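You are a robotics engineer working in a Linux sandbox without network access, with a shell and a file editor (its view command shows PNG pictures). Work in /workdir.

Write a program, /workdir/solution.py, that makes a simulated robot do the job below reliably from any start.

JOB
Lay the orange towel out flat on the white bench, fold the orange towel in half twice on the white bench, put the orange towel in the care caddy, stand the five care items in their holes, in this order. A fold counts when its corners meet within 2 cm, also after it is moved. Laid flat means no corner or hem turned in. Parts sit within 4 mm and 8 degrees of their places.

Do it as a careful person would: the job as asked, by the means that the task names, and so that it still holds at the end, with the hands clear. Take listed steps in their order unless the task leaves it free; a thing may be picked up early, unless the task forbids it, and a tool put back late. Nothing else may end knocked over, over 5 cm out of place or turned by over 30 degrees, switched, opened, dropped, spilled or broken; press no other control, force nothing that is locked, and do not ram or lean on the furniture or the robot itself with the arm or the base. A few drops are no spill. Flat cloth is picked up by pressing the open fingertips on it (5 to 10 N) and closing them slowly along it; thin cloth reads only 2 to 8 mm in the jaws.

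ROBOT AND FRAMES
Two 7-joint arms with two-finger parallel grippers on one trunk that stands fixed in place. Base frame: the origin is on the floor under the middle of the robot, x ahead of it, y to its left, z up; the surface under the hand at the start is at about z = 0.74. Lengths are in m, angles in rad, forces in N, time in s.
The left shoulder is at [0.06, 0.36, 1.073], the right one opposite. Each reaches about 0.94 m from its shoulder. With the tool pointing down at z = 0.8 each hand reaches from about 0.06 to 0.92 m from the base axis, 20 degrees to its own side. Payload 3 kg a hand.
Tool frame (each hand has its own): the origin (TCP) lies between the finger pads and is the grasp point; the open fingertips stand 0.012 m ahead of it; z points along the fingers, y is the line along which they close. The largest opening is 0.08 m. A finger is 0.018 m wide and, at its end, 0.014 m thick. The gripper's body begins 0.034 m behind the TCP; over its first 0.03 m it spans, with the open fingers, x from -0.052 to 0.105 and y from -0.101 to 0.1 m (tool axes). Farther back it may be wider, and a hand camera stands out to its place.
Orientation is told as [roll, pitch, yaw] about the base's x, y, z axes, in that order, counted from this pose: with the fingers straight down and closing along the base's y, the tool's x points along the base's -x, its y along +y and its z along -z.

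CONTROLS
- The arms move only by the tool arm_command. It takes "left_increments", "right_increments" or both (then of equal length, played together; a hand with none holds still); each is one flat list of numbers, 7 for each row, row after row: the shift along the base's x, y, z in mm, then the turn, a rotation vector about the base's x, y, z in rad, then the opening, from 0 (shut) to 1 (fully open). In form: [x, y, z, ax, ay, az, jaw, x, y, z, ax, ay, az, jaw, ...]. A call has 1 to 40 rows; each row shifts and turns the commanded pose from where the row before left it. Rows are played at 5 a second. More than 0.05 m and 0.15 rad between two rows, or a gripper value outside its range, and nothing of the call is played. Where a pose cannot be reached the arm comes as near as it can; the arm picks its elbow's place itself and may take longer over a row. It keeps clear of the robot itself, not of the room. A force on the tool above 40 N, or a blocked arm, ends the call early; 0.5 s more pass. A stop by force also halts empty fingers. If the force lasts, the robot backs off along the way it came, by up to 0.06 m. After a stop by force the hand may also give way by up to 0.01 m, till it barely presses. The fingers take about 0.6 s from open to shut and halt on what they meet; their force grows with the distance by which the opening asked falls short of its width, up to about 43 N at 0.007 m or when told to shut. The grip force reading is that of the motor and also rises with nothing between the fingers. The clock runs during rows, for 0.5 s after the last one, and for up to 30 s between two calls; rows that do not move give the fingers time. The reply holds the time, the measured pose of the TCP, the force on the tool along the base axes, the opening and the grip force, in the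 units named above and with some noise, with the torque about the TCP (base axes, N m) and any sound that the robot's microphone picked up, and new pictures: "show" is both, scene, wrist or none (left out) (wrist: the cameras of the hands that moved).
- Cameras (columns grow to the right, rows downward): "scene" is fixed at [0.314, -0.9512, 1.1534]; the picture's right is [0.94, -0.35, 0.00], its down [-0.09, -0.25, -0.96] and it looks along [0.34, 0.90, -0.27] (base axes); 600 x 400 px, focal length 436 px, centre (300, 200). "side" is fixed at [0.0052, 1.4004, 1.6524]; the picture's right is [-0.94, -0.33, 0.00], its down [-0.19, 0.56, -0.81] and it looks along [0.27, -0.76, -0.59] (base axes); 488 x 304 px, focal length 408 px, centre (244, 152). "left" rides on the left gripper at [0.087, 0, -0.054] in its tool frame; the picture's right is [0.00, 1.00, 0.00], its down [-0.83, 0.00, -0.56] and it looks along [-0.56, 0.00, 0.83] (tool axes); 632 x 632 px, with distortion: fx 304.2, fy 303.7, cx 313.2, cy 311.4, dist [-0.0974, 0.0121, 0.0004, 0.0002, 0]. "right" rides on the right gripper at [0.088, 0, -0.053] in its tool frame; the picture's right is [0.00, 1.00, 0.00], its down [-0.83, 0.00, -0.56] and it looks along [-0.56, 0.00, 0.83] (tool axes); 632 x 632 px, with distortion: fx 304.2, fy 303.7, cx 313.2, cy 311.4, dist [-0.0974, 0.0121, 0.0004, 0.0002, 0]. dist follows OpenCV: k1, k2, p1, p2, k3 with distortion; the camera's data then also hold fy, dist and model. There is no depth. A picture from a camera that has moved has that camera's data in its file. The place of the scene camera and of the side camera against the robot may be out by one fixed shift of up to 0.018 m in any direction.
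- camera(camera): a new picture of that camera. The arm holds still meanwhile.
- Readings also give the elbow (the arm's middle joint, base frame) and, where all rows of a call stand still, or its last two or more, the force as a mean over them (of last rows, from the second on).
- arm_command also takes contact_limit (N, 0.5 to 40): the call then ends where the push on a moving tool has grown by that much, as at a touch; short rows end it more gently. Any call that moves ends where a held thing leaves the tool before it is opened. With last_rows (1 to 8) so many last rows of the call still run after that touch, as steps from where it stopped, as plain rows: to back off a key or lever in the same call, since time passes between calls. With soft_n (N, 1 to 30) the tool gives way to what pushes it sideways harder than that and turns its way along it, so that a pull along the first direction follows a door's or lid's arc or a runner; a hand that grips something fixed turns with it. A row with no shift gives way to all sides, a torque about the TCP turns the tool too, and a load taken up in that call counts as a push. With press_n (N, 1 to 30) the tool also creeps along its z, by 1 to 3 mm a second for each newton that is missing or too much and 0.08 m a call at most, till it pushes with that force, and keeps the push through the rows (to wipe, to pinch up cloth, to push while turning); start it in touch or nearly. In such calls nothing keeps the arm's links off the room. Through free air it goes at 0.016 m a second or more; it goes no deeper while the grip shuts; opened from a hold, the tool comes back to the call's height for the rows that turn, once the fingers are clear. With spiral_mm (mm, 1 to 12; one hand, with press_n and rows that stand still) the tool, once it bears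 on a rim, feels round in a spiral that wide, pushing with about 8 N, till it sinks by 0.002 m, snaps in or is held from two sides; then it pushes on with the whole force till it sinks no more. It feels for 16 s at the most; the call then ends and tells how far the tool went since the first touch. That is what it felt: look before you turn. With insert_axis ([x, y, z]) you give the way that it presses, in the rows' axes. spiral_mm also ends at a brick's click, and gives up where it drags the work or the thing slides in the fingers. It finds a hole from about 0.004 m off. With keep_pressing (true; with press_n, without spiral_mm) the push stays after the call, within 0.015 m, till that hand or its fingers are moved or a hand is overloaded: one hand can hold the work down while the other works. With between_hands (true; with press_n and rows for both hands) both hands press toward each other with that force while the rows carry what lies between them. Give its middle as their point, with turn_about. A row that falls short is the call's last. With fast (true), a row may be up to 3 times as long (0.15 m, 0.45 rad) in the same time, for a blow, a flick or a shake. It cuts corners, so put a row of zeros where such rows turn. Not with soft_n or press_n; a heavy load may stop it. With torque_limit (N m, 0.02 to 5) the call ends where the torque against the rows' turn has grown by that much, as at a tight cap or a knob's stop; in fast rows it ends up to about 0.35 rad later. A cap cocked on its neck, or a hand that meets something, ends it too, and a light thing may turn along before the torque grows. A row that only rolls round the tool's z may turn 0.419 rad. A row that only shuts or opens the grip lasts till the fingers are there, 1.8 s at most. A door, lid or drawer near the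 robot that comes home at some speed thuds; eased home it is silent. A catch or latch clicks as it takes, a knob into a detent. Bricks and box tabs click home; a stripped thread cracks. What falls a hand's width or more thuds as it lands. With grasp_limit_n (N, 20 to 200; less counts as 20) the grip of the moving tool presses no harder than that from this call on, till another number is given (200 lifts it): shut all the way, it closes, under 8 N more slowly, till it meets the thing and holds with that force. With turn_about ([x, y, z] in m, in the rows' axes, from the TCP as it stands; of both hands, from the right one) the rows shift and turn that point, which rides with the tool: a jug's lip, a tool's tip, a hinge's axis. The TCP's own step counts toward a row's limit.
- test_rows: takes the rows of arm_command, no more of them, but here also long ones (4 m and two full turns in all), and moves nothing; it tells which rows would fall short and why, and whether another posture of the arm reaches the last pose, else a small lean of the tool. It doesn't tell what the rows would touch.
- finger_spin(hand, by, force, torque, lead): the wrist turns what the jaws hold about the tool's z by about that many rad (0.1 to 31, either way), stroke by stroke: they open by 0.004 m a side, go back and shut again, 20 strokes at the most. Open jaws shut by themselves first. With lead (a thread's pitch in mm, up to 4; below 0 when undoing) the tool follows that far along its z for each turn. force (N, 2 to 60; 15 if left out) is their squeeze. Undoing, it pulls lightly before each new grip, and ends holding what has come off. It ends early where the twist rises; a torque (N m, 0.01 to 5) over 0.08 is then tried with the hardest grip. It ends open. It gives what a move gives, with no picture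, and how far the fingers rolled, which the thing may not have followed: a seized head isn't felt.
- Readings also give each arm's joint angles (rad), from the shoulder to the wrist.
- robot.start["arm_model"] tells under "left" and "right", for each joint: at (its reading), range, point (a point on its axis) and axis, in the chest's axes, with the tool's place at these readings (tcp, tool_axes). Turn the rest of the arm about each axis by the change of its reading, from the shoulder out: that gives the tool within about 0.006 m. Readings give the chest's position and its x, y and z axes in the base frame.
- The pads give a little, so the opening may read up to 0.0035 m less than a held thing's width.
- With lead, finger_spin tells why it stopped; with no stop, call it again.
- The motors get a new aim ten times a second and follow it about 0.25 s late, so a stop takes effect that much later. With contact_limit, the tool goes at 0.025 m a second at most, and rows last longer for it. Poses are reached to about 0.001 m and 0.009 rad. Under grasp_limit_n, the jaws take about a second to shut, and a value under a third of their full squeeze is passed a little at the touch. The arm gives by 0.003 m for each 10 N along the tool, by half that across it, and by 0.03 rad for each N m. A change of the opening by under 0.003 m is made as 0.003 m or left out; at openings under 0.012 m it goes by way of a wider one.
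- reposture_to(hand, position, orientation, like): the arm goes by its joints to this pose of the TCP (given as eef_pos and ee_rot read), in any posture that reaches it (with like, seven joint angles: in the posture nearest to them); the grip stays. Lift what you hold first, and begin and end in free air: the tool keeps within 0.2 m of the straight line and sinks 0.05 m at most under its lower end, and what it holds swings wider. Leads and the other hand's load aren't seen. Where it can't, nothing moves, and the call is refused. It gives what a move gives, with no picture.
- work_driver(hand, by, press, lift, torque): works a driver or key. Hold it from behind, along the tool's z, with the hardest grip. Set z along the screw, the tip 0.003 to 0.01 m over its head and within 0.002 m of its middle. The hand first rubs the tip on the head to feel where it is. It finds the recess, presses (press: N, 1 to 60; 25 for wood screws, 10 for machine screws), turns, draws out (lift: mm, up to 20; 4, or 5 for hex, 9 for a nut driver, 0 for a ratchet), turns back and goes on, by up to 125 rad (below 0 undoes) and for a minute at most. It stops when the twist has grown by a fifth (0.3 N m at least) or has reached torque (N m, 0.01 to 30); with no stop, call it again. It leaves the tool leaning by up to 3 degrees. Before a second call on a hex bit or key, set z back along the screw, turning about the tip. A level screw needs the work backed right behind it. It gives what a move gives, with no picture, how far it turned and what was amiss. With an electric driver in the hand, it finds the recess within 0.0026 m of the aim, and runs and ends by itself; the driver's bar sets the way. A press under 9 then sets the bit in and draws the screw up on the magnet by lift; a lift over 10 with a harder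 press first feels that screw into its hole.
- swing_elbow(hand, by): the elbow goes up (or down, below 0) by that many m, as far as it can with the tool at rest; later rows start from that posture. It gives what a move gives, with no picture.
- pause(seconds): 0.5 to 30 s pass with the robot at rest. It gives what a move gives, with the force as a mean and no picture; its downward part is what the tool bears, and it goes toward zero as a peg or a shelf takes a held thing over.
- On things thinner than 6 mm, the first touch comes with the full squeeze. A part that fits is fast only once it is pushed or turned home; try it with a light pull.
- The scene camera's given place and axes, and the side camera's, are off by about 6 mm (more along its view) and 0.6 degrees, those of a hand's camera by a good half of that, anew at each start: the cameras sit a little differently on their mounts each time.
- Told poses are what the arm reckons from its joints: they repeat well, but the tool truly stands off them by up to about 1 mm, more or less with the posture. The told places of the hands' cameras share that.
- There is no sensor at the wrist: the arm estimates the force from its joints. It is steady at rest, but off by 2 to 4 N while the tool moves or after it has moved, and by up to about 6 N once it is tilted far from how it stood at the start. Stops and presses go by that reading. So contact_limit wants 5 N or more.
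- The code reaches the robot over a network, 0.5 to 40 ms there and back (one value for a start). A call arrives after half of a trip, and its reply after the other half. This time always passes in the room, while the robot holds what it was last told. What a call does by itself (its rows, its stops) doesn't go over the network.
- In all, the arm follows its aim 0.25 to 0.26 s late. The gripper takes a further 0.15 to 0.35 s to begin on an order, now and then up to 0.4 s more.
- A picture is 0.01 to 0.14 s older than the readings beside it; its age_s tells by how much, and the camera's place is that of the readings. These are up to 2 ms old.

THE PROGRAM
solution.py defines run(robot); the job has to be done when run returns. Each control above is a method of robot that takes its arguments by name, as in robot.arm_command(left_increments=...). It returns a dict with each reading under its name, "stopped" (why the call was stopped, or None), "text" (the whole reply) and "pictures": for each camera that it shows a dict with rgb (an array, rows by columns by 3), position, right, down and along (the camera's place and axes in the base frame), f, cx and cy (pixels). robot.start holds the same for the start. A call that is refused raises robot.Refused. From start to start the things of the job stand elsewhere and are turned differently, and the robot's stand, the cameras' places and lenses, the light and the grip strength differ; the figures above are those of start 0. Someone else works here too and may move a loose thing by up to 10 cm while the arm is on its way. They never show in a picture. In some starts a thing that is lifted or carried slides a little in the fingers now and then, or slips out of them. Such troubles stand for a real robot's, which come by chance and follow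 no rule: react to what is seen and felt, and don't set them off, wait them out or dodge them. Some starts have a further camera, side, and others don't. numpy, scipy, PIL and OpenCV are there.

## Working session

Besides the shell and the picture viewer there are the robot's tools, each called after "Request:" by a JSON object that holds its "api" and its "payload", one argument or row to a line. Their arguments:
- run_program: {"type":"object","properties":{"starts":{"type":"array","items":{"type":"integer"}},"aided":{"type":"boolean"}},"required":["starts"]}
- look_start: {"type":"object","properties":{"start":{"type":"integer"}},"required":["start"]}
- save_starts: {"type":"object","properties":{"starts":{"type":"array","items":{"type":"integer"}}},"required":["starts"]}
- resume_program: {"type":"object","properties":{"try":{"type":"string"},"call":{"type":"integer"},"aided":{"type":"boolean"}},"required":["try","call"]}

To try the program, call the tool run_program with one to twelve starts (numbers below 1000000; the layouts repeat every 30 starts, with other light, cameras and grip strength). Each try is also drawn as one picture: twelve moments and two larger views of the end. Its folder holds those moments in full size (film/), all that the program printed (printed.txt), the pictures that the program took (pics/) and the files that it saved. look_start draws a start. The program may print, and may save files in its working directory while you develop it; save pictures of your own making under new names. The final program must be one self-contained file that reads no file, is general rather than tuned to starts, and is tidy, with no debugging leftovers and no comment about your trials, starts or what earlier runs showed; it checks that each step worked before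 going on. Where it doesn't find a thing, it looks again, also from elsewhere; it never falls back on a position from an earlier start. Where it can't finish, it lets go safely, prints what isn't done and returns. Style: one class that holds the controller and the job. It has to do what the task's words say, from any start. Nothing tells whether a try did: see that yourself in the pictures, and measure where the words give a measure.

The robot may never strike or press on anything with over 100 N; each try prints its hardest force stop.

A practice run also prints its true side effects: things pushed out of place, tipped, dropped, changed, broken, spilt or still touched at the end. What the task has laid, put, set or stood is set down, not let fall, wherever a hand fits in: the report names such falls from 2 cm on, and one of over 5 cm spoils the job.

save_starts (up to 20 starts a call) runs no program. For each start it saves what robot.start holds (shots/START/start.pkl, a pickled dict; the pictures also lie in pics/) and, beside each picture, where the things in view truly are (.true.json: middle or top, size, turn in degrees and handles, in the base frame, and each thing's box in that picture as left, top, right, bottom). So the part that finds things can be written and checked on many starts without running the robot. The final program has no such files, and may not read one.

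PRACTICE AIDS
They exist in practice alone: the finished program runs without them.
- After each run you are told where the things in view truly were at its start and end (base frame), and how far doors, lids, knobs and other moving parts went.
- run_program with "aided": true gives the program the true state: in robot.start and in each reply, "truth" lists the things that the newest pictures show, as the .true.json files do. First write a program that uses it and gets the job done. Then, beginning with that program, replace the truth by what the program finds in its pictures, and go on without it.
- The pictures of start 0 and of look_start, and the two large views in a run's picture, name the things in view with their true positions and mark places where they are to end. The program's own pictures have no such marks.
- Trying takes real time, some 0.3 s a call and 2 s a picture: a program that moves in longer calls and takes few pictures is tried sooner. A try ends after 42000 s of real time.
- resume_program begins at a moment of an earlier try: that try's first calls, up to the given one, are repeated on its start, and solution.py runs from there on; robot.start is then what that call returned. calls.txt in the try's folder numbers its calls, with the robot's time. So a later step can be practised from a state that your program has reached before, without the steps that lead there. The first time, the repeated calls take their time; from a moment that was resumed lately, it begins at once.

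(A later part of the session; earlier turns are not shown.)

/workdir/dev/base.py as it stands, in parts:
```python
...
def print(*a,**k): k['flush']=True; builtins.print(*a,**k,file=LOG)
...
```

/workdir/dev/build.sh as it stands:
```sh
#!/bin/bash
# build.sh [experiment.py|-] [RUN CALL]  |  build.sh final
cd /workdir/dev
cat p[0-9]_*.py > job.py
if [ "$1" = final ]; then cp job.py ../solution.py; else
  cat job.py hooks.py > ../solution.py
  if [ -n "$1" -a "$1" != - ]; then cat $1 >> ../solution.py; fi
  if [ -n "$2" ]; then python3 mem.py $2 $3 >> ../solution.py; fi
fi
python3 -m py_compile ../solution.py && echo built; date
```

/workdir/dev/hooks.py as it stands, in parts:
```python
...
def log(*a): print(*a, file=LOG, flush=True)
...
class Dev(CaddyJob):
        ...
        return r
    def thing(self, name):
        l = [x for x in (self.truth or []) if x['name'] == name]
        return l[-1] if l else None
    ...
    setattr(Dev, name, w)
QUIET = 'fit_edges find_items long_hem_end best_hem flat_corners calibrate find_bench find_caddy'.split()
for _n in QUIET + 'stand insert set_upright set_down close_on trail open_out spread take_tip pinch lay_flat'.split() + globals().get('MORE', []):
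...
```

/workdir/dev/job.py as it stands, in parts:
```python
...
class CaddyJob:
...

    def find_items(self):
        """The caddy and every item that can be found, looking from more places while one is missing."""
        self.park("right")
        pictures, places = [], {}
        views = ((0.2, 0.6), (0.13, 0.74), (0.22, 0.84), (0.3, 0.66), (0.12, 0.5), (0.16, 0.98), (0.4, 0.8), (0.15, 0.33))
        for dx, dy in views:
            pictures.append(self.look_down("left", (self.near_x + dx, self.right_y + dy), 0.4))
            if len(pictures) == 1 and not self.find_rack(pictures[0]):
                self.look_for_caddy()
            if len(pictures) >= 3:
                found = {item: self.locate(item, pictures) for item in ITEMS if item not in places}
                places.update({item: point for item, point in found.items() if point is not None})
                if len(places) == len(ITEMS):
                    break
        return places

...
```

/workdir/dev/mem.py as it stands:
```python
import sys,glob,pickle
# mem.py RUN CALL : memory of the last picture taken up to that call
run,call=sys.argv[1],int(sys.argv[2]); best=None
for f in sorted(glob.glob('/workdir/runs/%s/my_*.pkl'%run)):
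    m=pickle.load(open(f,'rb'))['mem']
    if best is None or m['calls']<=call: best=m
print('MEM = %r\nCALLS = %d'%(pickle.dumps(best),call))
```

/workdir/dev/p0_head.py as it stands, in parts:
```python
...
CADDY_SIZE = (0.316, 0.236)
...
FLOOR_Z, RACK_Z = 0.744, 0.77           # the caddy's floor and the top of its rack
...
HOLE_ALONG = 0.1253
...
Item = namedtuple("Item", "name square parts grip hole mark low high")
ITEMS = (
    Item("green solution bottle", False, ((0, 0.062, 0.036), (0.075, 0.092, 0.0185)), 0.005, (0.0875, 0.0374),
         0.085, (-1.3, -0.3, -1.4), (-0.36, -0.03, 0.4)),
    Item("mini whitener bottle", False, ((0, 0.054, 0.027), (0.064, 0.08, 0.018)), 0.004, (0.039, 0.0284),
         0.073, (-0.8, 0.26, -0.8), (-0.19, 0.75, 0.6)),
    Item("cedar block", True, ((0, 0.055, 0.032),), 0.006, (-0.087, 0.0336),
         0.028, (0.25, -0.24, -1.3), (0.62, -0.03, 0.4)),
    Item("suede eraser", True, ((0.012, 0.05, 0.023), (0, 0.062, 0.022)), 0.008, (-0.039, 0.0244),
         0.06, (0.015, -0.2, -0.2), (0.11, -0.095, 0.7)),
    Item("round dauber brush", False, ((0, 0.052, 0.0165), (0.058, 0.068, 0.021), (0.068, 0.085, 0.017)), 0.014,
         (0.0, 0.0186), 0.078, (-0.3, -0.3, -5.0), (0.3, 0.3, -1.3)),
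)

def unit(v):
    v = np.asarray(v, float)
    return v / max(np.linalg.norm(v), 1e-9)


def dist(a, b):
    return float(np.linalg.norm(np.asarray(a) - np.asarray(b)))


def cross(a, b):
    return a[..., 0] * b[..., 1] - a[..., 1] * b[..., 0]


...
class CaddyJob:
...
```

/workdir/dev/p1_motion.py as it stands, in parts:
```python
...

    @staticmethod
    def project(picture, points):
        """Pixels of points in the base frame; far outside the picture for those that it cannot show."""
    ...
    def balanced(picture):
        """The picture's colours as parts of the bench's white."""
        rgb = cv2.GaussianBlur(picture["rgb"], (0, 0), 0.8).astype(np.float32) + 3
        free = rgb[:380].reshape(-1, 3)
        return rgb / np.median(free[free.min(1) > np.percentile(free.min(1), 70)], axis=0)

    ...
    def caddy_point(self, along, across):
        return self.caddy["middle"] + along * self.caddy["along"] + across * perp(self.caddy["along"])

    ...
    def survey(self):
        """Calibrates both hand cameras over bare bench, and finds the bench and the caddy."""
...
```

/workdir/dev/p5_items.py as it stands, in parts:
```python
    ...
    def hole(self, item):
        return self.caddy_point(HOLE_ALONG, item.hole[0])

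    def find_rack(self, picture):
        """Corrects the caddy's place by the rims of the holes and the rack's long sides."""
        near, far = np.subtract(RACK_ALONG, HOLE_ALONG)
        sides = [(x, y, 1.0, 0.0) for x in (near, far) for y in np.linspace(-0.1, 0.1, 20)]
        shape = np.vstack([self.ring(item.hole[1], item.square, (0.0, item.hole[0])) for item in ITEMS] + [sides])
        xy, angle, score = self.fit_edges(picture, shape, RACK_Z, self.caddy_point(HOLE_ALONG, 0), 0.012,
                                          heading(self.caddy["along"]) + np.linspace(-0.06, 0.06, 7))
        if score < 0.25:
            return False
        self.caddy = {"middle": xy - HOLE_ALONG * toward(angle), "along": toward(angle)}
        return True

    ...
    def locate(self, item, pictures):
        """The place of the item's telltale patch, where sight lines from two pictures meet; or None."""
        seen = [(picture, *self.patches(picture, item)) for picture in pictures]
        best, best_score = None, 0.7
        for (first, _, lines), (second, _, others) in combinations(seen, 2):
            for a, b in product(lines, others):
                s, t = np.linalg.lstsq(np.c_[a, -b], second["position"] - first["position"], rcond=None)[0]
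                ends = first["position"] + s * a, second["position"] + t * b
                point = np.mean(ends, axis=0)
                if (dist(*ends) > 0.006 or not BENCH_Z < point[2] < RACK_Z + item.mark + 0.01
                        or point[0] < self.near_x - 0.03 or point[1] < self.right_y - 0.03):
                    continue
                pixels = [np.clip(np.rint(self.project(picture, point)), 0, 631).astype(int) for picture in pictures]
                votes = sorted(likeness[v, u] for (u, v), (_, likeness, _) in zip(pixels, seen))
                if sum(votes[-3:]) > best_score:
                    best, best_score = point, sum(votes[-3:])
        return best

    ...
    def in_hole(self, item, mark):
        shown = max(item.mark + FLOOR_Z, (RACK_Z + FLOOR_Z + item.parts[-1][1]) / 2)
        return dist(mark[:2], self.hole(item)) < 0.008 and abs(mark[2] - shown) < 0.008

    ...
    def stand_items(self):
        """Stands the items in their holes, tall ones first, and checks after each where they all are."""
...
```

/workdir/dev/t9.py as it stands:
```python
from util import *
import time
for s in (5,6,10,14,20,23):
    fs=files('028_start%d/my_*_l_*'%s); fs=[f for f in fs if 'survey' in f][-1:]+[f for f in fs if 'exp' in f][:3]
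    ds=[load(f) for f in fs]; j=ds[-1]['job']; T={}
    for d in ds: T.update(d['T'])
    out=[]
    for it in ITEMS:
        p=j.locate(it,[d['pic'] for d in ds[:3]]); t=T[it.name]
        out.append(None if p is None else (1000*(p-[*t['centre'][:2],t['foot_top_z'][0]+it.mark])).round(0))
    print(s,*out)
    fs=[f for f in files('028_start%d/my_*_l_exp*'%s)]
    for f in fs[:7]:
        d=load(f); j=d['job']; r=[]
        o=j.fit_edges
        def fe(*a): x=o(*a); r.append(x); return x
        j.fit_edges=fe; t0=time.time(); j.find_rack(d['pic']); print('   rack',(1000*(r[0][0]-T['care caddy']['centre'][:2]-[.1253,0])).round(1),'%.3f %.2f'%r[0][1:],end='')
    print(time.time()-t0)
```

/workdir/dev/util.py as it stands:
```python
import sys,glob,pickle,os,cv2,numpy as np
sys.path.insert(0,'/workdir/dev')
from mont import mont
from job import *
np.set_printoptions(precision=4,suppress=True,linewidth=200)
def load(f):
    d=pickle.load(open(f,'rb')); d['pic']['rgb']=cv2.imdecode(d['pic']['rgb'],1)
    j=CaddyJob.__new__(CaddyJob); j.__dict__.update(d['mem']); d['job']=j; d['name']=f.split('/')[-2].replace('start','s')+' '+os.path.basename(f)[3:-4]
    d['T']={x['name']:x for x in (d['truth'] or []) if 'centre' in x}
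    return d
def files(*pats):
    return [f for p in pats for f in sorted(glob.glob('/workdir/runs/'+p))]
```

View /workdir/v/a.png

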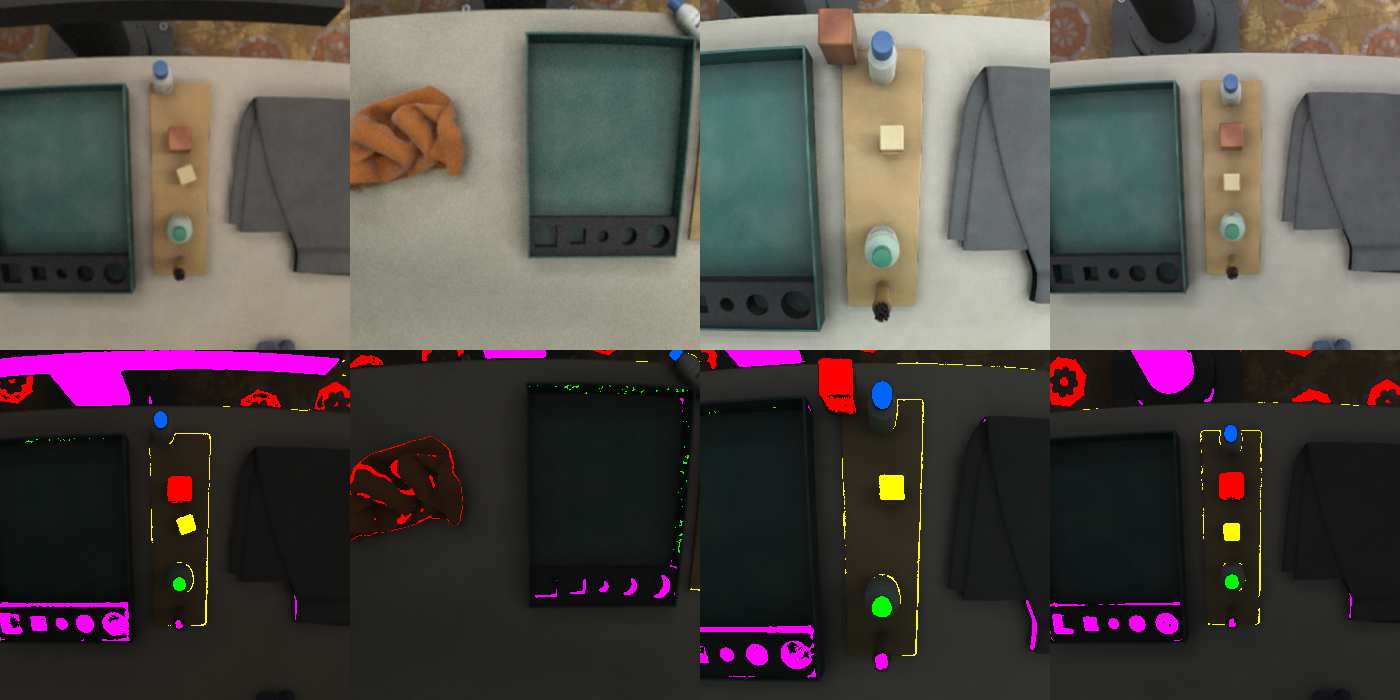

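```bash
cd /workdir/dev; python3 - <<'E'
s=open('p0_head.py').read()
s=s.replace("0.028, (0.25, -0.24, -1.3), (0.62, -0.03, 0.4)","0.054, (0.25, -0.24, -0.45), (0.62, -0.03, 0.4)")
s=s.replace("0.078, (-0.3, -0.3, -5.0), (0.3, 0.3, -1.3)","0.079, (-0.2, -0.3, -5.0), (0.3, 0.3, -0.9)")
s=s.replace('''    Item("round dauber''','''    Item("round dauber''')
s=s.replace('''

def unit(v):''','''BRUSH = ITEMS[-1]


def unit(v):''',1)
open('p0_head.py','w').write(s)
s=open('p5_items.py').read()
s=s.replace('''                        or point[0] < self.near_x - 0.03 or point[1] < self.right_y - 0.03):
''','''                        or point[0] < self.near_x - 0.03 or point[1] < self.right_y - 0.03
                        or (item is BRUSH and point[2] < RACK_Z + 0.04 and self.on_rack(point))):
''')
s=s.replace('''    def find_rack(self''','''    def on_rack(self, point):
        offset, along = point[:2] - self.caddy_point(HOLE_ALONG, 0), self.caddy["along"]
        return abs(offset @ along) < 0.04 and abs(cross(along, offset)) < CADDY_SIZE[1] / 2 + 0.005

    def find_rack(self''')
s=s.replace('''        seen = [(picture''','''        if item is BRUSH:       # black bristles do not show against the rack, but the wooden handle does
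            axis = [[*self.hole(item), RACK_Z + z] for z in (0.005, 0.01, 0.015)]
            shown = [self.balanced(p)[tuple(self.pixels(p, axis).T[::-1])] for p in pictures[:3]]
            if all(np.median(colours[:, 0] / colours[:, 2]) > 1.4 for colours in shown[:2]):
                return np.r_[self.hole(item), FLOOR_Z + item.mark]
        seen = [(picture''')
s=s.replace('''                pixels = [np.clip(np.rint(self.project(picture, point)), 0, 631).astype(int) for picture in pictures]
                votes = sorted(likeness[v, u] for (u, v), (_, likeness, _) in zip(pixels, seen))
''','''                votes = sorted(likeness[tuple(self.pixels(picture, point)[::-1])] for picture, likeness, _ in seen)
''')
s=s.replace('''        shown = max(item.mark + FLOOR_Z, (RACK_Z + FLOOR_Z + item.parts[-1][1]) / 2)
        return dist(mark[:2], self.hole(item)) < 0.008 and abs(mark[2] - shown) < 0.008''','''        return dist(mark[:2], self.hole(item)) < 0.008 and abs(mark[2] - item.mark - FLOOR_Z) < 0.01''')
open('p5_items.py','w').write(s)
s=open('p1_motion.py').read()
s=s.replace('''    @staticmethod
    def sight_lines''','''    def pixels(self, picture, points):
        return np.clip(np.rint(self.project(picture, points)), 0, len(picture["rgb"]) - 1).astype(int)

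    @staticmethod
    def sight_lines''')
open('p1_motion.py','w').write(s)
E
cat > e15.py <<'E'
def experiment(job):
    job.survey()
    real = job.find_items
    def find_items():
        places = real(); T = {x['name']: x for x in (job.truth or []) if 'centre' in x}
        log('ERRS', *[(i.name[:4], (1000 * (p - [*T[i.name]['centre'][:2], T[i.name]['foot_top_z'][0] + i.mark])).round(0) if i.name in T else '?') for i, p in places.items()], 'CADDY', 'care caddy' in T and (1000 * (job.caddy['middle'] - T['care caddy']['centre'][:2])).round(1))
        return places
    job.find_items = find_items
    job.stand_items()
    print('ITEMS DONE')
E
./build.sh e15.py; python3 t9.py | grep -v rack
```

```text
built
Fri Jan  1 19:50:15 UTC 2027
5 [-2. -1. -5.] [-4. -1. -4.] [-3. -1. -4.] [-2.  0. -5.] [-1. -1. -4.]
6 [ 2. -0. -3.] [-20. -26. -55.] [ 1. -0. -4.] [ 2. -0. -3.] [ 1. -1. -2.]
10 [-2. -2. -3.] [-3. -1. -2.] [-2. -1. -3.] [-2. -1.  0.] [-1. -2. -4.]
14 [ 1. -0. -2.] [ 0.  0. -4.] [-1.  0. -8.] [-0.  1. -5.] [ 2. -0. -5.]
20 [1. 1. 0.] [0. 1. 0.] [ 0.  1. -1.] [-0.  1.  3.] [ 1.  2. -0.]
23 [ 0. -1. -2.] [-1. -2. -4.] [-0. -2. -3.] [ 0. -1. -2.] [ 1. -1. -3.]
```

Request:
{"api": "run_program", "payload": {
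  "starts": [6,14,5,20,10,23],
  "aided": true
}}

```text
start 6: the program ran to its end; ended at 17 s after 15 calls; force stops 0; side effects: none; picture: runs/030_start6/film.png
truly, at the start (base frame, m): orange towel middle [0.435, -0.168, 0.762], its own corners [[0.5, -0.262, 0.747], [0.428, -0.226, 0.741], [0.477, -0.081, 0.76], [0.421, -0.173, 0.741]], 20% lying open; white bench top [0.64, 0.179, 0.74], turned 90.0 degrees; care caddy top [0.415, 0.154, 0.744], turned 90.0 degrees; green solution bottle middle [0.492, 0.349, 0.794], turned -90.0 degrees; mini whitener bottle middle [0.255, 0.273, 0.753], turned 139.0 degrees; round dauber brush middle [0.552, 0.349, 0.79], turned -90.0 degrees; suede eraser middle [0.428, 0.349, 0.779], turned -90.0 degrees; cedar block middle [0.366, 0.349, 0.775], turned -90.0 degrees; care caddy middle [0.445, 0.154, 0.758], turned -90.0 degrees; stock board middle [0.43, 0.349, 0.744], turned -90.0 degrees; folded grey shorts middle [0.436, 0.579, 0.764], turned -89.0 degrees; folded black shorts middle [0.428, 0.576, 0.748], turned -91.0 degrees
truly, at the end (base frame, m): orange towel middle [0.435, -0.168, 0.762], its own corners [[0.5, -0.262, 0.747], [0.428, -0.226, 0.741], [0.477, -0.081, 0.76], [0.421, -0.173, 0.741]], 20% lying open; white bench top [0.64, 0.179, 0.74], turned 90.0 degrees; care caddy top [0.415, 0.154, 0.744], turned 90.0 degrees; green solution bottle middle [0.492, 0.349, 0.794], turned -90.0 degrees; mini whitener bottle middle [0.255, 0.273, 0.753], turned 139.0 degrees; round dauber brush middle [0.552, 0.349, 0.79], turned -90.0 degrees; suede eraser middle [0.428, 0.349, 0.779], turned -90.0 degrees; cedar block middle [0.366, 0.349, 0.775], turned -90.0 degrees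; care caddy middle [0.445, 0.154, 0.758], turned -90.0 degrees; stock board middle [0.43, 0.349, 0.744], turned -90.0 degrees
AttributeError: Can't get local object 'experiment.<locals>.find_items'

start 14: the program ran to its end; ended at 20 s after 15 calls; force stops 0; side effects: none; picture: runs/030_start14/film.png
truly, at the start (base frame, m): orange towel middle [0.579, -0.236, 0.764], its own corners [[0.638, -0.328, 0.756], [0.583, -0.293, 0.741], [0.638, -0.18, 0.741], [0.552, -0.272, 0.768]], 17% lying open; white bench top [0.69, 0.129, 0.74], turned 90.0 degrees; care caddy top [0.465, 0.104, 0.744], turned 90.0 degrees; green solution bottle middle [0.542, 0.299, 0.794], turned -90.0 degrees; mini whitener bottle middle [0.356, 0.299, 0.788], turned -90.0 degrees; round dauber brush middle [0.602, 0.299, 0.79], turned -90.0 degrees; suede eraser middle [0.432, 0.308, 0.779], turned -179.0 degrees; cedar block middle [0.332, 0.256, 0.775], turned -2.0 degrees; stock board middle [0.48, 0.299, 0.744], turned -90.0 degrees; care caddy middle [0.495, 0.104, 0.758], turned -90.0 degrees; folded grey shorts middle [0.486, 0.529, 0.764], turned -89.0 degrees; folded black shorts middle [0.478, 0.526, 0.748], turned -91.0 degrees
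truly, at the end (base frame, m): orange towel middle [0.579, -0.236, 0.764], its own corners [[0.638, -0.328, 0.756], [0.583, -0.293, 0.741], [0.638, -0.18, 0.741], [0.552, -0.272, 0.768]], 17% lying open; white bench top [0.69, 0.129, 0.74], turned 90.0 degrees; care caddy top [0.465, 0.104, 0.744], turned 90.0 degrees; green solution bottle middle [0.542, 0.299, 0.794], turned -90.0 degrees; mini whitener bottle middle [0.356, 0.299, 0.788], turned -90.0 degrees; round dauber brush middle [0.602, 0.299, 0.79], turned -90.0 degrees; suede eraser middle [0.432, 0.308, 0.779], turned -179.0 degrees; cedar block middle [0.332, 0.256, 0.775], turned -2.0 degrees; care caddy middle [0.495, 0.104, 0.758], turned -90.0 degrees; stock board middle [0.48, 0.299, 0.744], turned -90.0 degrees
AttributeError: Can't get local object 'experiment.<locals>.find_items'

start 5: the program ran to its end; ended at 21 s after 15 calls; force stops 0; side effects: none; picture: runs/030_start5/film.png
truly, at the start (base frame, m): orange towel middle [0.523, -0.303, 0.763], its own corners [[0.546, -0.403, 0.749], [0.485, -0.353, 0.741], [0.599, -0.171, 0.761], [0.484, -0.339, 0.741]], 24% lying open; white bench top [0.64, 0.079, 0.74], turned 90.0 degrees; care caddy top [0.415, 0.054, 0.744], turned 90.0 degrees; green solution bottle middle [0.492, 0.249, 0.794], turned -90.0 degrees; mini whitener bottle middle [0.285, 0.225, 0.788], turned 162.0 degrees; round dauber brush middle [0.552, 0.249, 0.79], turned -90.0 degrees; suede eraser middle [0.414, 0.258, 0.779], turned -70.0 degrees; cedar block middle [0.366, 0.249, 0.775], turned -90.0 degrees; stock board middle [0.43, 0.249, 0.744], turned -90.0 degrees; care caddy middle [0.445, 0.054, 0.758], turned -90.0 degrees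; folded grey shorts middle [0.436, 0.479, 0.764], turned -89.0 degrees; folded black shorts middle [0.428, 0.476, 0.748], turned -91.0 degrees
truly, at the end (base frame, m): orange towel middle [0.523, -0.303, 0.763], its own corners [[0.546, -0.403, 0.749], [0.485, -0.353, 0.741], [0.599, -0.171, 0.761], [0.484, -0.339, 0.741]], 24% lying open; white bench top [0.64, 0.079, 0.74], turned 90.0 degrees; care caddy top [0.415, 0.054, 0.744], turned 90.0 degrees; green solution bottle middle [0.492, 0.249, 0.794], turned -90.0 degrees; mini whitener bottle middle [0.285, 0.225, 0.788], turned 162.0 degrees; round dauber brush middle [0.552, 0.249, 0.79], turned -90.0 degrees; suede eraser middle [0.414, 0.258, 0.779], turned -70.0 degrees; cedar block middle [0.366, 0.249, 0.775], turned -90.0 degrees; care caddy middle [0.445, 0.054, 0.758], turned -90.0 degrees; stock board middle [0.43, 0.249, 0.744], turned -90.0 degrees
AttributeError: Can't get local object 'experiment.<locals>.find_items'

start 20: the program ran to its end; ended at 20 s after 15 calls; force stops 0; side effects: none; picture: runs/030_start20/film.png
truly, at the start (base frame, m): orange towel middle [0.641, -0.362, 0.764], its own corners [[0.681, -0.466, 0.746], [0.619, -0.394, 0.741], [0.705, -0.286, 0.763], [0.61, -0.406, 0.741]], 19% lying open; white bench top [0.74, 0.029, 0.74], turned 90.0 degrees; care caddy top [0.515, 0.004, 0.744], turned 90.0 degrees; green solution bottle middle [0.592, 0.199, 0.794], turned -90.0 degrees; mini whitener bottle middle [0.406, 0.199, 0.788], turned -90.0 degrees; round dauber brush middle [0.652, 0.199, 0.79], turned -90.0 degrees; suede eraser middle [0.528, 0.199, 0.779], turned -90.0 degrees; cedar block middle [0.466, 0.199, 0.775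], turned -90.0 degrees; stock board middle [0.53, 0.199, 0.744], turned -90.0 degrees; care caddy middle [0.545, 0.004, 0.758], turned -90.0 degrees; folded grey shorts middle [0.536, 0.429, 0.764], turned -89.0 degrees; folded black shorts middle [0.528, 0.426, 0.748], turned -91.0 degrees
truly, at the end (base frame, m): orange towel middle [0.641, -0.362, 0.764], its own corners [[0.681, -0.466, 0.746], [0.619, -0.394, 0.741], [0.705, -0.286, 0.763], [0.61, -0.406, 0.741]], 19% lying open; white bench top [0.74, 0.029, 0.74], turned 90.0 degrees; care caddy top [0.515, 0.004, 0.744], turned 90.0 degrees; green solution bottle middle [0.592, 0.199, 0.794], turned -90.0 degrees; mini whitener bottle middle [0.406, 0.199, 0.788], turned -90.0 degrees; round dauber brush middle [0.652, 0.199, 0.79], turned -90.0 degrees; suede eraser middle [0.528, 0.199, 0.779], turned -90.0 degrees; cedar block middle [0.466, 0.199, 0.775], turned -90.0 degrees; care caddy middle [0.545, 0.004, 0.758], turned -90.0 degrees; stock board middle [0.53, 0.199, 0.744], turned -90.0 degrees
AttributeError: Can't get local object 'experiment.<locals>.find_items'

start 10: the program ran to its end; ended at 20 s after 15 calls; force stops 0; side effects: none; picture: runs/030_start10/film.png
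truly, at the start (base frame, m): orange towel middle [0.576, -0.363, 0.762], its own corners [[0.627, -0.463, 0.745], [0.567, -0.425, 0.741], [0.592, -0.228, 0.755], [0.555, -0.412, 0.761]], 23% lying open; white bench top [0.69, -0.021, 0.74], turned 90.0 degrees; care caddy top [0.465, -0.046, 0.744], turned 90.0 degrees; green solution bottle middle [0.542, 0.149, 0.794], turned -90.0 degrees; mini whitener bottle middle [0.335, 0.105, 0.788], turned 180.0 degrees; round dauber brush middle [0.602, 0.149, 0.79], turned -90.0 degrees; suede eraser middle [0.478, 0.149, 0.779], turned -90.0 degrees; cedar block middle [0.416, 0.149, 0.775], turned -90.0 degrees; stock board middle [0.48, 0.149, 0.744], turned -90.0 degrees; folded grey shorts middle [0.486, 0.379, 0.764], turned -89.0 degrees; care caddy middle [0.495, -0.046, 0.758], turned -90.0 degrees; folded black shorts middle [0.478, 0.376, 0.748], turned -91.0 degrees
truly, at the end (base frame, m): orange towel middle [0.576, -0.363, 0.762], its own corners [[0.627, -0.463, 0.745], [0.567, -0.425, 0.741], [0.592, -0.228, 0.755], [0.555, -0.412, 0.761]], 23% lying open; white bench top [0.69, -0.021, 0.74], turned 90.0 degrees; care caddy top [0.465, -0.046, 0.744], turned 90.0 degrees; green solution bottle middle [0.542, 0.149, 0.794], turned -90.0 degrees; mini whitener bottle middle [0.335, 0.105, 0.788], turned 180.0 degrees; round dauber brush middle [0.602, 0.149, 0.79], turned -90.0 degrees; suede eraser middle [0.478, 0.149, 0.779], turned -90.0 degrees; cedar block middle [0.416, 0.149, 0.775], turned -90.0 degrees; care caddy middle [0.495, -0.046, 0.758], turned -90.0 degrees; stock board middle [0.48, 0.149, 0.744], turned -90.0 degrees
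AttributeError: Can't get local object 'experiment.<locals>.find_items'

start 23: the program ran to its end; ended at 18 s after 15 calls; force stops 0; side effects: none; picture: runs/030_start23/film.png
truly, at the start (base frame, m): orange towel middle [0.526, -0.205, 0.76], its own corners [[0.529, -0.319, 0.755], [0.493, -0.255, 0.741], [0.629, -0.158, 0.741], [0.497, -0.185, 0.742]], 20% lying open; white bench top [0.69, 0.129, 0.74], turned 90.0 degrees; care caddy top [0.465, 0.104, 0.744], turned 90.0 degrees; green solution bottle middle [0.542, 0.299, 0.794], turned -90.0 degrees; mini whitener bottle middle [0.34, 0.31, 0.788], turned 91.0 degrees; round dauber brush middle [0.602, 0.299, 0.79], turned -90.0 degrees; suede eraser middle [0.478, 0.299, 0.779], turned -90.0 degrees; cedar block middle [0.395, 0.302, 0.775], turned -62.0 degrees; stock board middle [0.48, 0.299, 0.744], turned -90.0 degrees; care caddy middle [0.495, 0.104, 0.758], turned -90.0 degrees; folded grey shorts middle [0.486, 0.529, 0.764], turned -89.0 degrees; folded black shorts middle [0.478, 0.526, 0.748], turned -91.0 degrees; blue work shorts middle [0.912, 0.483, 0.768], its own corners (two of the hem, then the upper outer ends) [[0.957, 0.436, 0.741], [0.944, 0.545, 0.741], [0.962, 0.534, 0.764], [0.999, 0.482, 0.743]], the middle of its top edge [0.918, 0.573, 0.776], 24% lying open
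truly, at the end (base frame, m): orange towel middle [0.526, -0.205, 0.76], its own corners [[0.529, -0.319, 0.755], [0.493, -0.255, 0.741], [0.629, -0.158, 0.741], [0.497, -0.185, 0.742]], 20% lying open; white bench top [0.69, 0.129, 0.74], turned 90.0 degrees; care caddy top [0.465, 0.104, 0.744], turned 90.0 degrees; green solution bottle middle [0.542, 0.299, 0.794], turned -90.0 degrees; mini whitener bottle middle [0.34, 0.31, 0.788], turned 91.0 degrees; round dauber brush middle [0.602, 0.299, 0.79], turned -90.0 degrees; suede eraser middle [0.478, 0.299, 0.779], turned -90.0 degrees; cedar block middle [0.395, 0.302, 0.775], turned -62.0 degrees; care caddy middle [0.495, 0.104, 0.758], turned -90.0 degrees; stock board middle [0.48, 0.299, 0.744], turned -90.0 degrees
AttributeError: Can't get local object 'experiment.<locals>.find_items'
```

```bash
cd /workdir/dev; python3 - <<'E'
s=open('hooks.py').read()
s=s.replace("    def thing(self, name):",'''    def find_items(self):
        places = CaddyJob.find_items(self); T = {x['name']: x for x in (self.truth or []) if 'centre' in x}
        log('ERRS', *['%s%s' % (i.name[:4], (1000 * (p - [*T[i.name]['centre'][:2], T[i.name]['foot_top_z'][0] + i.mark])).round(0).astype(int) if i.name in T else p) for i, p in places.items()], 'CADDY', 'care caddy' in T and (1000 * (self.caddy['middle'] - T['care caddy']['centre'][:2])).round(1))
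        return places
    def thing(self, name):''').replace("QUIET = 'fit_edges find_items ","QUIET = 'fit_edges ")
open('hooks.py','w').write(s)
E
cat > e15.py <<'E'
def experiment(job):
    job.survey()
    job.stand_items()
    print('ITEMS DONE')
E
./build.sh e15.py
```

```text
built
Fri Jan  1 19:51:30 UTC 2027
```

Request:
{"api": "run_program", "payload": {
  "starts": [6,14,5],
  "aided": true
}}

```text
start 6: the program ran to its end; ended at 262 s after 150 calls; force stops 0; side effects: none; picture: runs/031_start6/film.png
truly, at the start (base frame, m): orange towel middle [0.435, -0.168, 0.762], its own corners [[0.5, -0.262, 0.747], [0.428, -0.226, 0.741], [0.477, -0.081, 0.76], [0.421, -0.173, 0.741]], 20% lying open; white bench top [0.64, 0.179, 0.74], turned 90.0 degrees; care caddy top [0.415, 0.154, 0.744], turned 90.0 degrees; green solution bottle middle [0.492, 0.349, 0.794], turned -90.0 degrees; mini whitener bottle middle [0.255, 0.273, 0.753], turned 139.0 degrees; round dauber brush middle [0.552, 0.349, 0.79], turned -90.0 degrees; suede eraser middle [0.428, 0.349, 0.779], turned -90.0 degrees; cedar block middle [0.366, 0.349, 0.775], turned -90.0 degrees; care caddy middle [0.445, 0.154, 0.758], turned -90.0 degrees; stock board middle [0.43, 0.349, 0.744], turned -90.0 degrees; folded grey shorts middle [0.436, 0.579, 0.764], turned -89.0 degrees; folded black shorts middle [0.428, 0.576, 0.748], turned -91.0 degrees
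truly, at the end (base frame, m): orange towel middle [0.427, -0.167, 0.755], its own corners [[0.502, -0.285, 0.743], [0.429, -0.226, 0.741], [0.452, -0.088, 0.779], [0.417, -0.173, 0.741]], 23% lying open; white bench top [0.64, 0.179, 0.74], turned 90.0 degrees; care caddy top [0.414, 0.156, 0.744], turned 91.0 degrees; green solution bottle middle [0.567, 0.248, 0.79], turned -134.0 degrees; mini whitener bottle middle [0.569, 0.197, 0.784], turned 171.0 degrees; round dauber brush middle [0.569, 0.159, 0.787], turned -134.0 degrees; suede eraser middle [0.57, 0.118, 0.775], turned -89.0 degrees; cedar block middle [0.572, 0.071, 0.771], turned -176.0 degrees; stock board middle [0.43, 0.349, 0.744], turned -90.0 degrees; folded grey shorts middle [0.436, 0.579, 0.764], turned -89.0 degrees; folded black shorts middle [0.428, 0.576, 0.748], turned -91.0 degrees
ITEMS DONE

start 14: the program ran to its end; ended at 169 s after 112 calls; force stops 0; side effects: none; picture: runs/031_start14/film.png
truly, at the start (base frame, m): orange towel middle [0.579, -0.236, 0.764], its own corners [[0.638, -0.328, 0.756], [0.583, -0.293, 0.741], [0.638, -0.18, 0.741], [0.552, -0.272, 0.768]], 17% lying open; white bench top [0.69, 0.129, 0.74], turned 90.0 degrees; care caddy top [0.465, 0.104, 0.744], turned 90.0 degrees; green solution bottle middle [0.542, 0.299, 0.794], turned -90.0 degrees; mini whitener bottle middle [0.356, 0.299, 0.788], turned -90.0 degrees; round dauber brush middle [0.602, 0.299, 0.79], turned -90.0 degrees; suede eraser middle [0.432, 0.308, 0.779], turned -179.0 degrees; cedar block middle [0.332, 0.256, 0.775], turned -2.0 degrees; stock board middle [0.48, 0.299, 0.744], turned -90.0 degrees; care caddy middle [0.495, 0.104, 0.758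], turned -90.0 degrees; folded grey shorts middle [0.486, 0.529, 0.764], turned -89.0 degrees; folded black shorts middle [0.478, 0.526, 0.748], turned -91.0 degrees
truly, at the end (base frame, m): orange towel middle [0.579, -0.236, 0.764], its own corners [[0.638, -0.328, 0.756], [0.583, -0.293, 0.741], [0.638, -0.18, 0.741], [0.552, -0.272, 0.768]], 17% lying open; white bench top [0.69, 0.129, 0.74], turned 90.0 degrees; care caddy top [0.468, 0.101, 0.744], turned 91.0 degrees; green solution bottle middle [0.621, 0.192, 0.79], turned -134.0 degrees; mini whitener bottle middle [0.623, 0.143, 0.784], turned -111.0 degrees; round dauber brush middle [0.623, 0.104, 0.786], turned -134.0 degrees; suede eraser middle [0.625, 0.064, 0.775], turned -179.0 degrees; cedar block middle [0.624, 0.016, 0.771], turned 1.0 degrees; stock board middle [0.48, 0.299, 0.744], turned -90.0 degrees; folded grey shorts middle [0.486, 0.529, 0.764], turned -89.0 degrees; folded black shorts middle [0.478, 0.526, 0.748], turned -91.0 degrees
ITEMS DONE

start 5: the program ran to its end; ended at 199 s after 125 calls; force stops 0; side effects: none; picture: runs/031_start5/film.png
truly, at the start (base frame, m): orange towel middle [0.523, -0.303, 0.763], its own corners [[0.546, -0.403, 0.749], [0.485, -0.353, 0.741], [0.599, -0.171, 0.761], [0.484, -0.339, 0.741]], 24% lying open; white bench top [0.64, 0.079, 0.74], turned 90.0 degrees; care caddy top [0.415, 0.054, 0.744], turned 90.0 degrees; green solution bottle middle [0.492, 0.249, 0.794], turned -90.0 degrees; mini whitener bottle middle [0.285, 0.225, 0.788], turned 162.0 degrees; round dauber brush middle [0.552, 0.249, 0.79], turned -90.0 degrees; suede eraser middle [0.414, 0.258, 0.779], turned -70.0 degrees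; cedar block middle [0.366, 0.249, 0.775], turned -90.0 degrees; stock board middle [0.43, 0.249, 0.744], turned -90.0 degrees; care caddy middle [0.445, 0.054, 0.758], turned -90.0 degrees; folded grey shorts middle [0.436, 0.479, 0.764], turned -89.0 degrees; folded black shorts middle [0.428, 0.476, 0.748], turned -91.0 degrees
truly, at the end (base frame, m): orange towel middle [0.523, -0.303, 0.763], its own corners [[0.546, -0.403, 0.749], [0.485, -0.353, 0.741], [0.599, -0.171, 0.761], [0.484, -0.339, 0.741]], 24% lying open; white bench top [0.64, 0.079, 0.74], turned 90.0 degrees; care caddy top [0.415, 0.053, 0.744], turned 90.0 degrees; green solution bottle middle [0.569, 0.142, 0.79], turned -135.0 degrees; mini whitener bottle middle [0.569, 0.092, 0.784], turned 139.0 degrees; round dauber brush middle [0.569, 0.052, 0.786], turned -113.0 degrees; suede eraser middle [0.568, 0.013, 0.775], turned -90.0 degrees; cedar block middle [0.569, -0.035, 0.771], turned 180.0 degrees; stock board middle [0.43, 0.249, 0.744], turned -90.0 degrees; folded grey shorts middle [0.436, 0.479, 0.764], turned -89.0 degrees; folded black shorts middle [0.428, 0.476, 0.748], turned -91.0 degrees
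ITEMS DONE
```

```bash
cd /workdir/dev; cat > lr.sh <<'E'
#!/bin/bash
# lr.sh RUN regex [width]: filtered logs of all starts of a run
for d in /workdir/runs/$1*; do echo "== $(basename $d)"; sed 's/ F\[[^]]*\]//g; s/ Q .*//; s/real=[0-9]*//; s/   */ /g; s/\[ /[/g' $d/log.txt | grep -E "${2:-.}" | cut -c1-${3:-170}; done
E
chmod +x lr.sh; ./lr.sh 031 "ERRS|fit_edges|TEXT|^> stand|set_" 150 | sed 's/the commanded pose.*//'
```

```text
== 031_start14
< fit_edges ([0.621 0.103], 0.0012, 0.7286)
ERRS gree[2 0 -5] mini[1 0 -5] ceda[0 1 -9] sued[1 0 -4] roun[2 0 -5] CADDY False
> stand green 
< fit_edges ([0.543 0.299], 0.0000, 0.8087)
< fit_edges ([0.62 0.103], 0.0012, 0.6633)
 TEXT ["stopped in row 8 (left hand): the force on the tool changed by as much as was asked; 
< fit_edges ([0.619 0.104], 0.0012, 0.7225)
ERRS gree[0 0 -5] mini[0 0 -4] ceda[0 1 -6] sued[1 0 -1] roun[1 -1 -2] CADDY False
> stand mini 
< fit_edges ([0.357 0.298], 0.0000, 0.7935)
< fit_edges ([0.62 0.103], 0.0052, 0.6746)
< fit_edges ([0.619 0.105], 0.0052, 0.7149)
ERRS gree[0 0 0] mini[0 0 2] ceda[-1 1 -9] sued[0 0 -3] roun[1 -1 -3] CADDY False
> stand cedar 
< fit_edges ([0.332 0.256], -0.0175, 0.6970)
< fit_edges ([0.621 0.103], 0.0092, 0.5596)
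 TEXT ["stopped in row 7 (right hand): the force on the tool changed by as much as was asked; 
 TEXT ['the right tool went since the first touch: [-0.0038, -0.0001, -0.024]', 'stopped in row 10 (right hand): it sank and bears again, or is held f
< fit_edges ([0.623 0.104], 0.0212, 0.6675)
ERRS gree[2 0 -4] mini[0 -1 0] ceda[-1 1 0] sued[1 0 -1] roun[1 0 -4] CADDY False
> stand suede 
< fit_edges ([0.432 0.308], 0.0000, 0.8083)
< fit_edges ([0.624 0.103], 0.0212, 0.6010)
 TEXT ["stopped in row 8 (left hand): the force on the tool changed by as much as was asked; 
< fit_edges ([0.623 0.103], 0.0172, 0.6192)
ERRS gree[2 -2 -7] mini[1 -1 -3] ceda[-2 2 3] sued[1 -2 -5] roun[0 0 -1] CADDY False
> stand round 
< fit_edges ([0.603 0.298], 0.0000, 0.8768)
< fit_edges ([0.624 0.103], 0.0212, 0.5443)
 TEXT ["stopped in row 8 (left hand): the force on the tool changed by as much as was asked; 
< fit_edges ([0.622 0.103], 0.0212, 0.5948)
ERRS gree[2 -2 -6] mini[1 -2 -4] ceda[-2 2 3] sued[0 -1 -2] roun[-1 -1 0] CADDY False
== 031_start5
< fit_edges ([0.567 0.053], 0.0080, 0.6676)
ERRS gree[-1 -1 -3] mini[-3 -1 -2] ceda[-2 0 -1] sued[-2 -1 0] roun[-1 -1 -2] CADDY False
> stand green 
< fit_edges ([0.492 0.249], 0.0000, 0.8049)
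< fit_edges ([0.569 0.054], -0.0040, 0.6519)
 TEXT ["stopped in row 8 (left hand): the force on the tool changed by as much as was asked; 
< fit_edges ([0.567 0.053], 0.0040, 0.6736)
ERRS gree[-3 -1 0] mini[-2 0 1] ceda[-2 0 -1] sued[-2 0 -2] roun[-1 -1 -2] CADDY False
> stand mini 
< fit_edges ([0.284 0.226], 0.0000, 0.8387)
< fit_edges ([0.568 0.053], -0.0040, 0.6047)
 TEXT ["stopped in row 8 (right hand): the force on the tool changed by as much as was asked; 
< fit_edges ([0.566 0.053], 0.0040, 0.6639)
ERRS gree[-2 -1 2] mini[-2 -2 0] ceda[-2 0 -3] sued[-2 -1 0] roun[-1 -1 -3] CADDY False
> stand cedar 
< fit_edges ([0.365 0.25 ], 0.0000, 0.6602)
< fit_edges ([0.569 0.054], -0.0040, 0.6122)
 TEXT ["stopped in row 5 (left hand): the force on the tool changed by as much as was asked; 
 TEXT ['the left tool went since the first touch: [0.0004, -0.0003, -0.0238]', 'stopped in row 10 (left hand): it sank and bears again, or is held fro
< fit_edges ([0.566 0.053], 0.0160, 0.6157)
ERRS gree[-2 0 -3] mini[-1 -1 -1] ceda[-3 -9 -10] sued[-2 0 -1] roun[-1 -1 -3] CADDY False
> stand suede 
< fit_edges ([0.414 0.259], 0.3491, 0.8076)
< fit_edges ([0.569 0.054], -0.0080, 0.5675)
 TEXT ["stopped in row 5 (left hand): the force on the tool changed by as much as was asked; 
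 TEXT ['the left tool went since the first touch: [0.0, -0.0029, -0.0237]', 'stopped in row 10 (left hand): it sank and bears again, or is held from t
< fit_edges ([0.565 0.052], 0.0000, 0.5822)
ERRS gree[-1 -1 -3] mini[-2 -1 1] ceda[-4 -9 -10] sued[-1 -1 -5] roun[-1 -1 -2] CADDY False
> stand round 
< fit_edges ([0.552 0.249], 0.0000, 0.8758)
< fit_edges ([0.568 0.053], -0.0080, 0.5403)
< fit_edges ([0.566 0.052], -0.0040, 0.5590)
ERRS gree[-2 -1 0] mini[-1 -2 -1] ceda[-3 -10 -10] sued[-4 1 3] roun[-3 0 0] CADDY False
> stand cedar 
< fit_edges ([0.568 -0.036], -0.0524, 0.7004)
 TEXT ["stopped in row 7 (left hand): the force on the tool changed by as much as was asked; 
< fit_edges ([0.565 0.053], -0.0040, 0.5575)
ERRS gree[-3 -1 1] mini[0 -4 -4] ceda[-5 -7 -7] sued[-4 0 2] roun[-4 1 0] CADDY False
== 031_start6
< fit_edges ([0.571 0.152], -0.0029, 0.6677)
ERRS gree[3 -1 -4] mini[-20 -26 -55] ceda[2 -1 -3] sued[2 -1 -1] roun[2 -1 -2] CADDY False
> stand green 
< fit_edges ([0.493 0.348], 0.0000, 0.8101)
< fit_edges ([0.57 0.153], 0.0051, 0.6410)
< fit_edges ([0.571 0.153], 0.0051, 0.6624)
ERRS gree[3 -3 -7] mini[-18 -26 -52] ceda[1 0 -4] sued[1 -1 -1] roun[2 0 -4] CADDY False
> stand mini 
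> set_upright mini 
 PIC 14 #39 left set_upright ([[0.5, -0.262, 0.747], [0.428, -0.226, 0.741], [0.477, -0.081, 0.76], [0.421, -0.173, 0.741]], 0.2)
< fit_edges ([0.235 0.248], 3.9968, 0.7116)
> set_down right 0.0710 -1.2708 
 TEXT ["stopped in row 5 (right hand): the force on the tool changed by as much as was asked; 
< set_down None t=78 #50 
< set_upright None t=78 #50 
< fit_edges ([0.571 0.153], 0.0051, 0.6635)
ERRS gree[2 -2 -3] ceda[2 0 -4] sued[2 0 -1] roun[3 -1 -3] mini[-17 21 -50] CADDY [0.6 -1.7]
> stand mini 
> set_upright mini 
 PIC 19 #61 left set_upright ([[0.502, -0.285, 0.743], [0.429, -0.226, 0.741], [0.455, -0.088, 0.778], [0.417, -0.173, 0.741]], 0.23)
< fit_edges ([0.36 -0.177], 2.3387, 0.7354)
> set_down left 0.0710 0.9208 
 TEXT ["stopped in row 5 (left hand): the force on the tool changed by as much as was asked; 
< set_down None t=124 #71 
< set_upright None t=124 #71 
< fit_edges ([0.571 0.153], 0.0051, 0.6565)
ERRS gree[2 -1 -2] mini[2 -2 -4] ceda[2 0 -3] sued[2 0 -2] roun[2 0 -2] CADDY False
> stand mini 
< fit_edges ([0.337 -0.051], 0.0000, 0.8108)
< fit_edges ([0.57 0.152], 0.0051, 0.6275)
< fit_edges ([0.571 0.153], 0.0131, 0.6603)
ERRS gree[2 -2 -3] mini[2 -1 2] ceda[1 0 -4] sued[2 -1 1] roun[3 -1 -5] CADDY False
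> stand cedar 
< fit_edges ([0.367 0.349], 0.0000, 0.7199)
< fit_edges ([0.57 0.153], 0.0011, 0.6131)
 TEXT ["stopped in row 5 (left hand): the force on the tool changed by as much as was asked; 
 TEXT ['the left tool went since the first touch: [0.0021, 0.0046, -0.0002]']
< fit_edges ([0.569 0.158], 0.0211, 0.6282)
ERRS gree[1 -1 -2] mini[1 -1 1] ceda[1 -1 -2] sued[2 0 -1] roun[2 -1 -1] CADDY False
> stand suede 
< fit_edges ([0.429 0.349], 0.0000, 0.8016)
< fit_edges ([0.569 0.158], 0.0211, 0.5663)
 TEXT ["stopped in row 8 (left hand): the force on the tool changed by as much as was asked; 
< fit_edges ([0.57 0.158], 0.0211, 0.5692)
ERRS gree[3 -1 -1] mini[1 0 1] ceda[2 -3 -4] sued[1 0 0] roun[3 0 -3] CADDY False
> stand round 
< fit_edges ([0.554 0.348], 0.0000, 0.8724)
< fit_edges ([0.569 0.157], 0.0131, 0.5271)
< fit_edges ([0.57 0.158], 0.0211, 0.5553)
ERRS gree[2 -2 -1] mini[1 0 2] ceda[1 -3 -3] sued[0 -1 1] roun[1 -1 0] CADDY False
```

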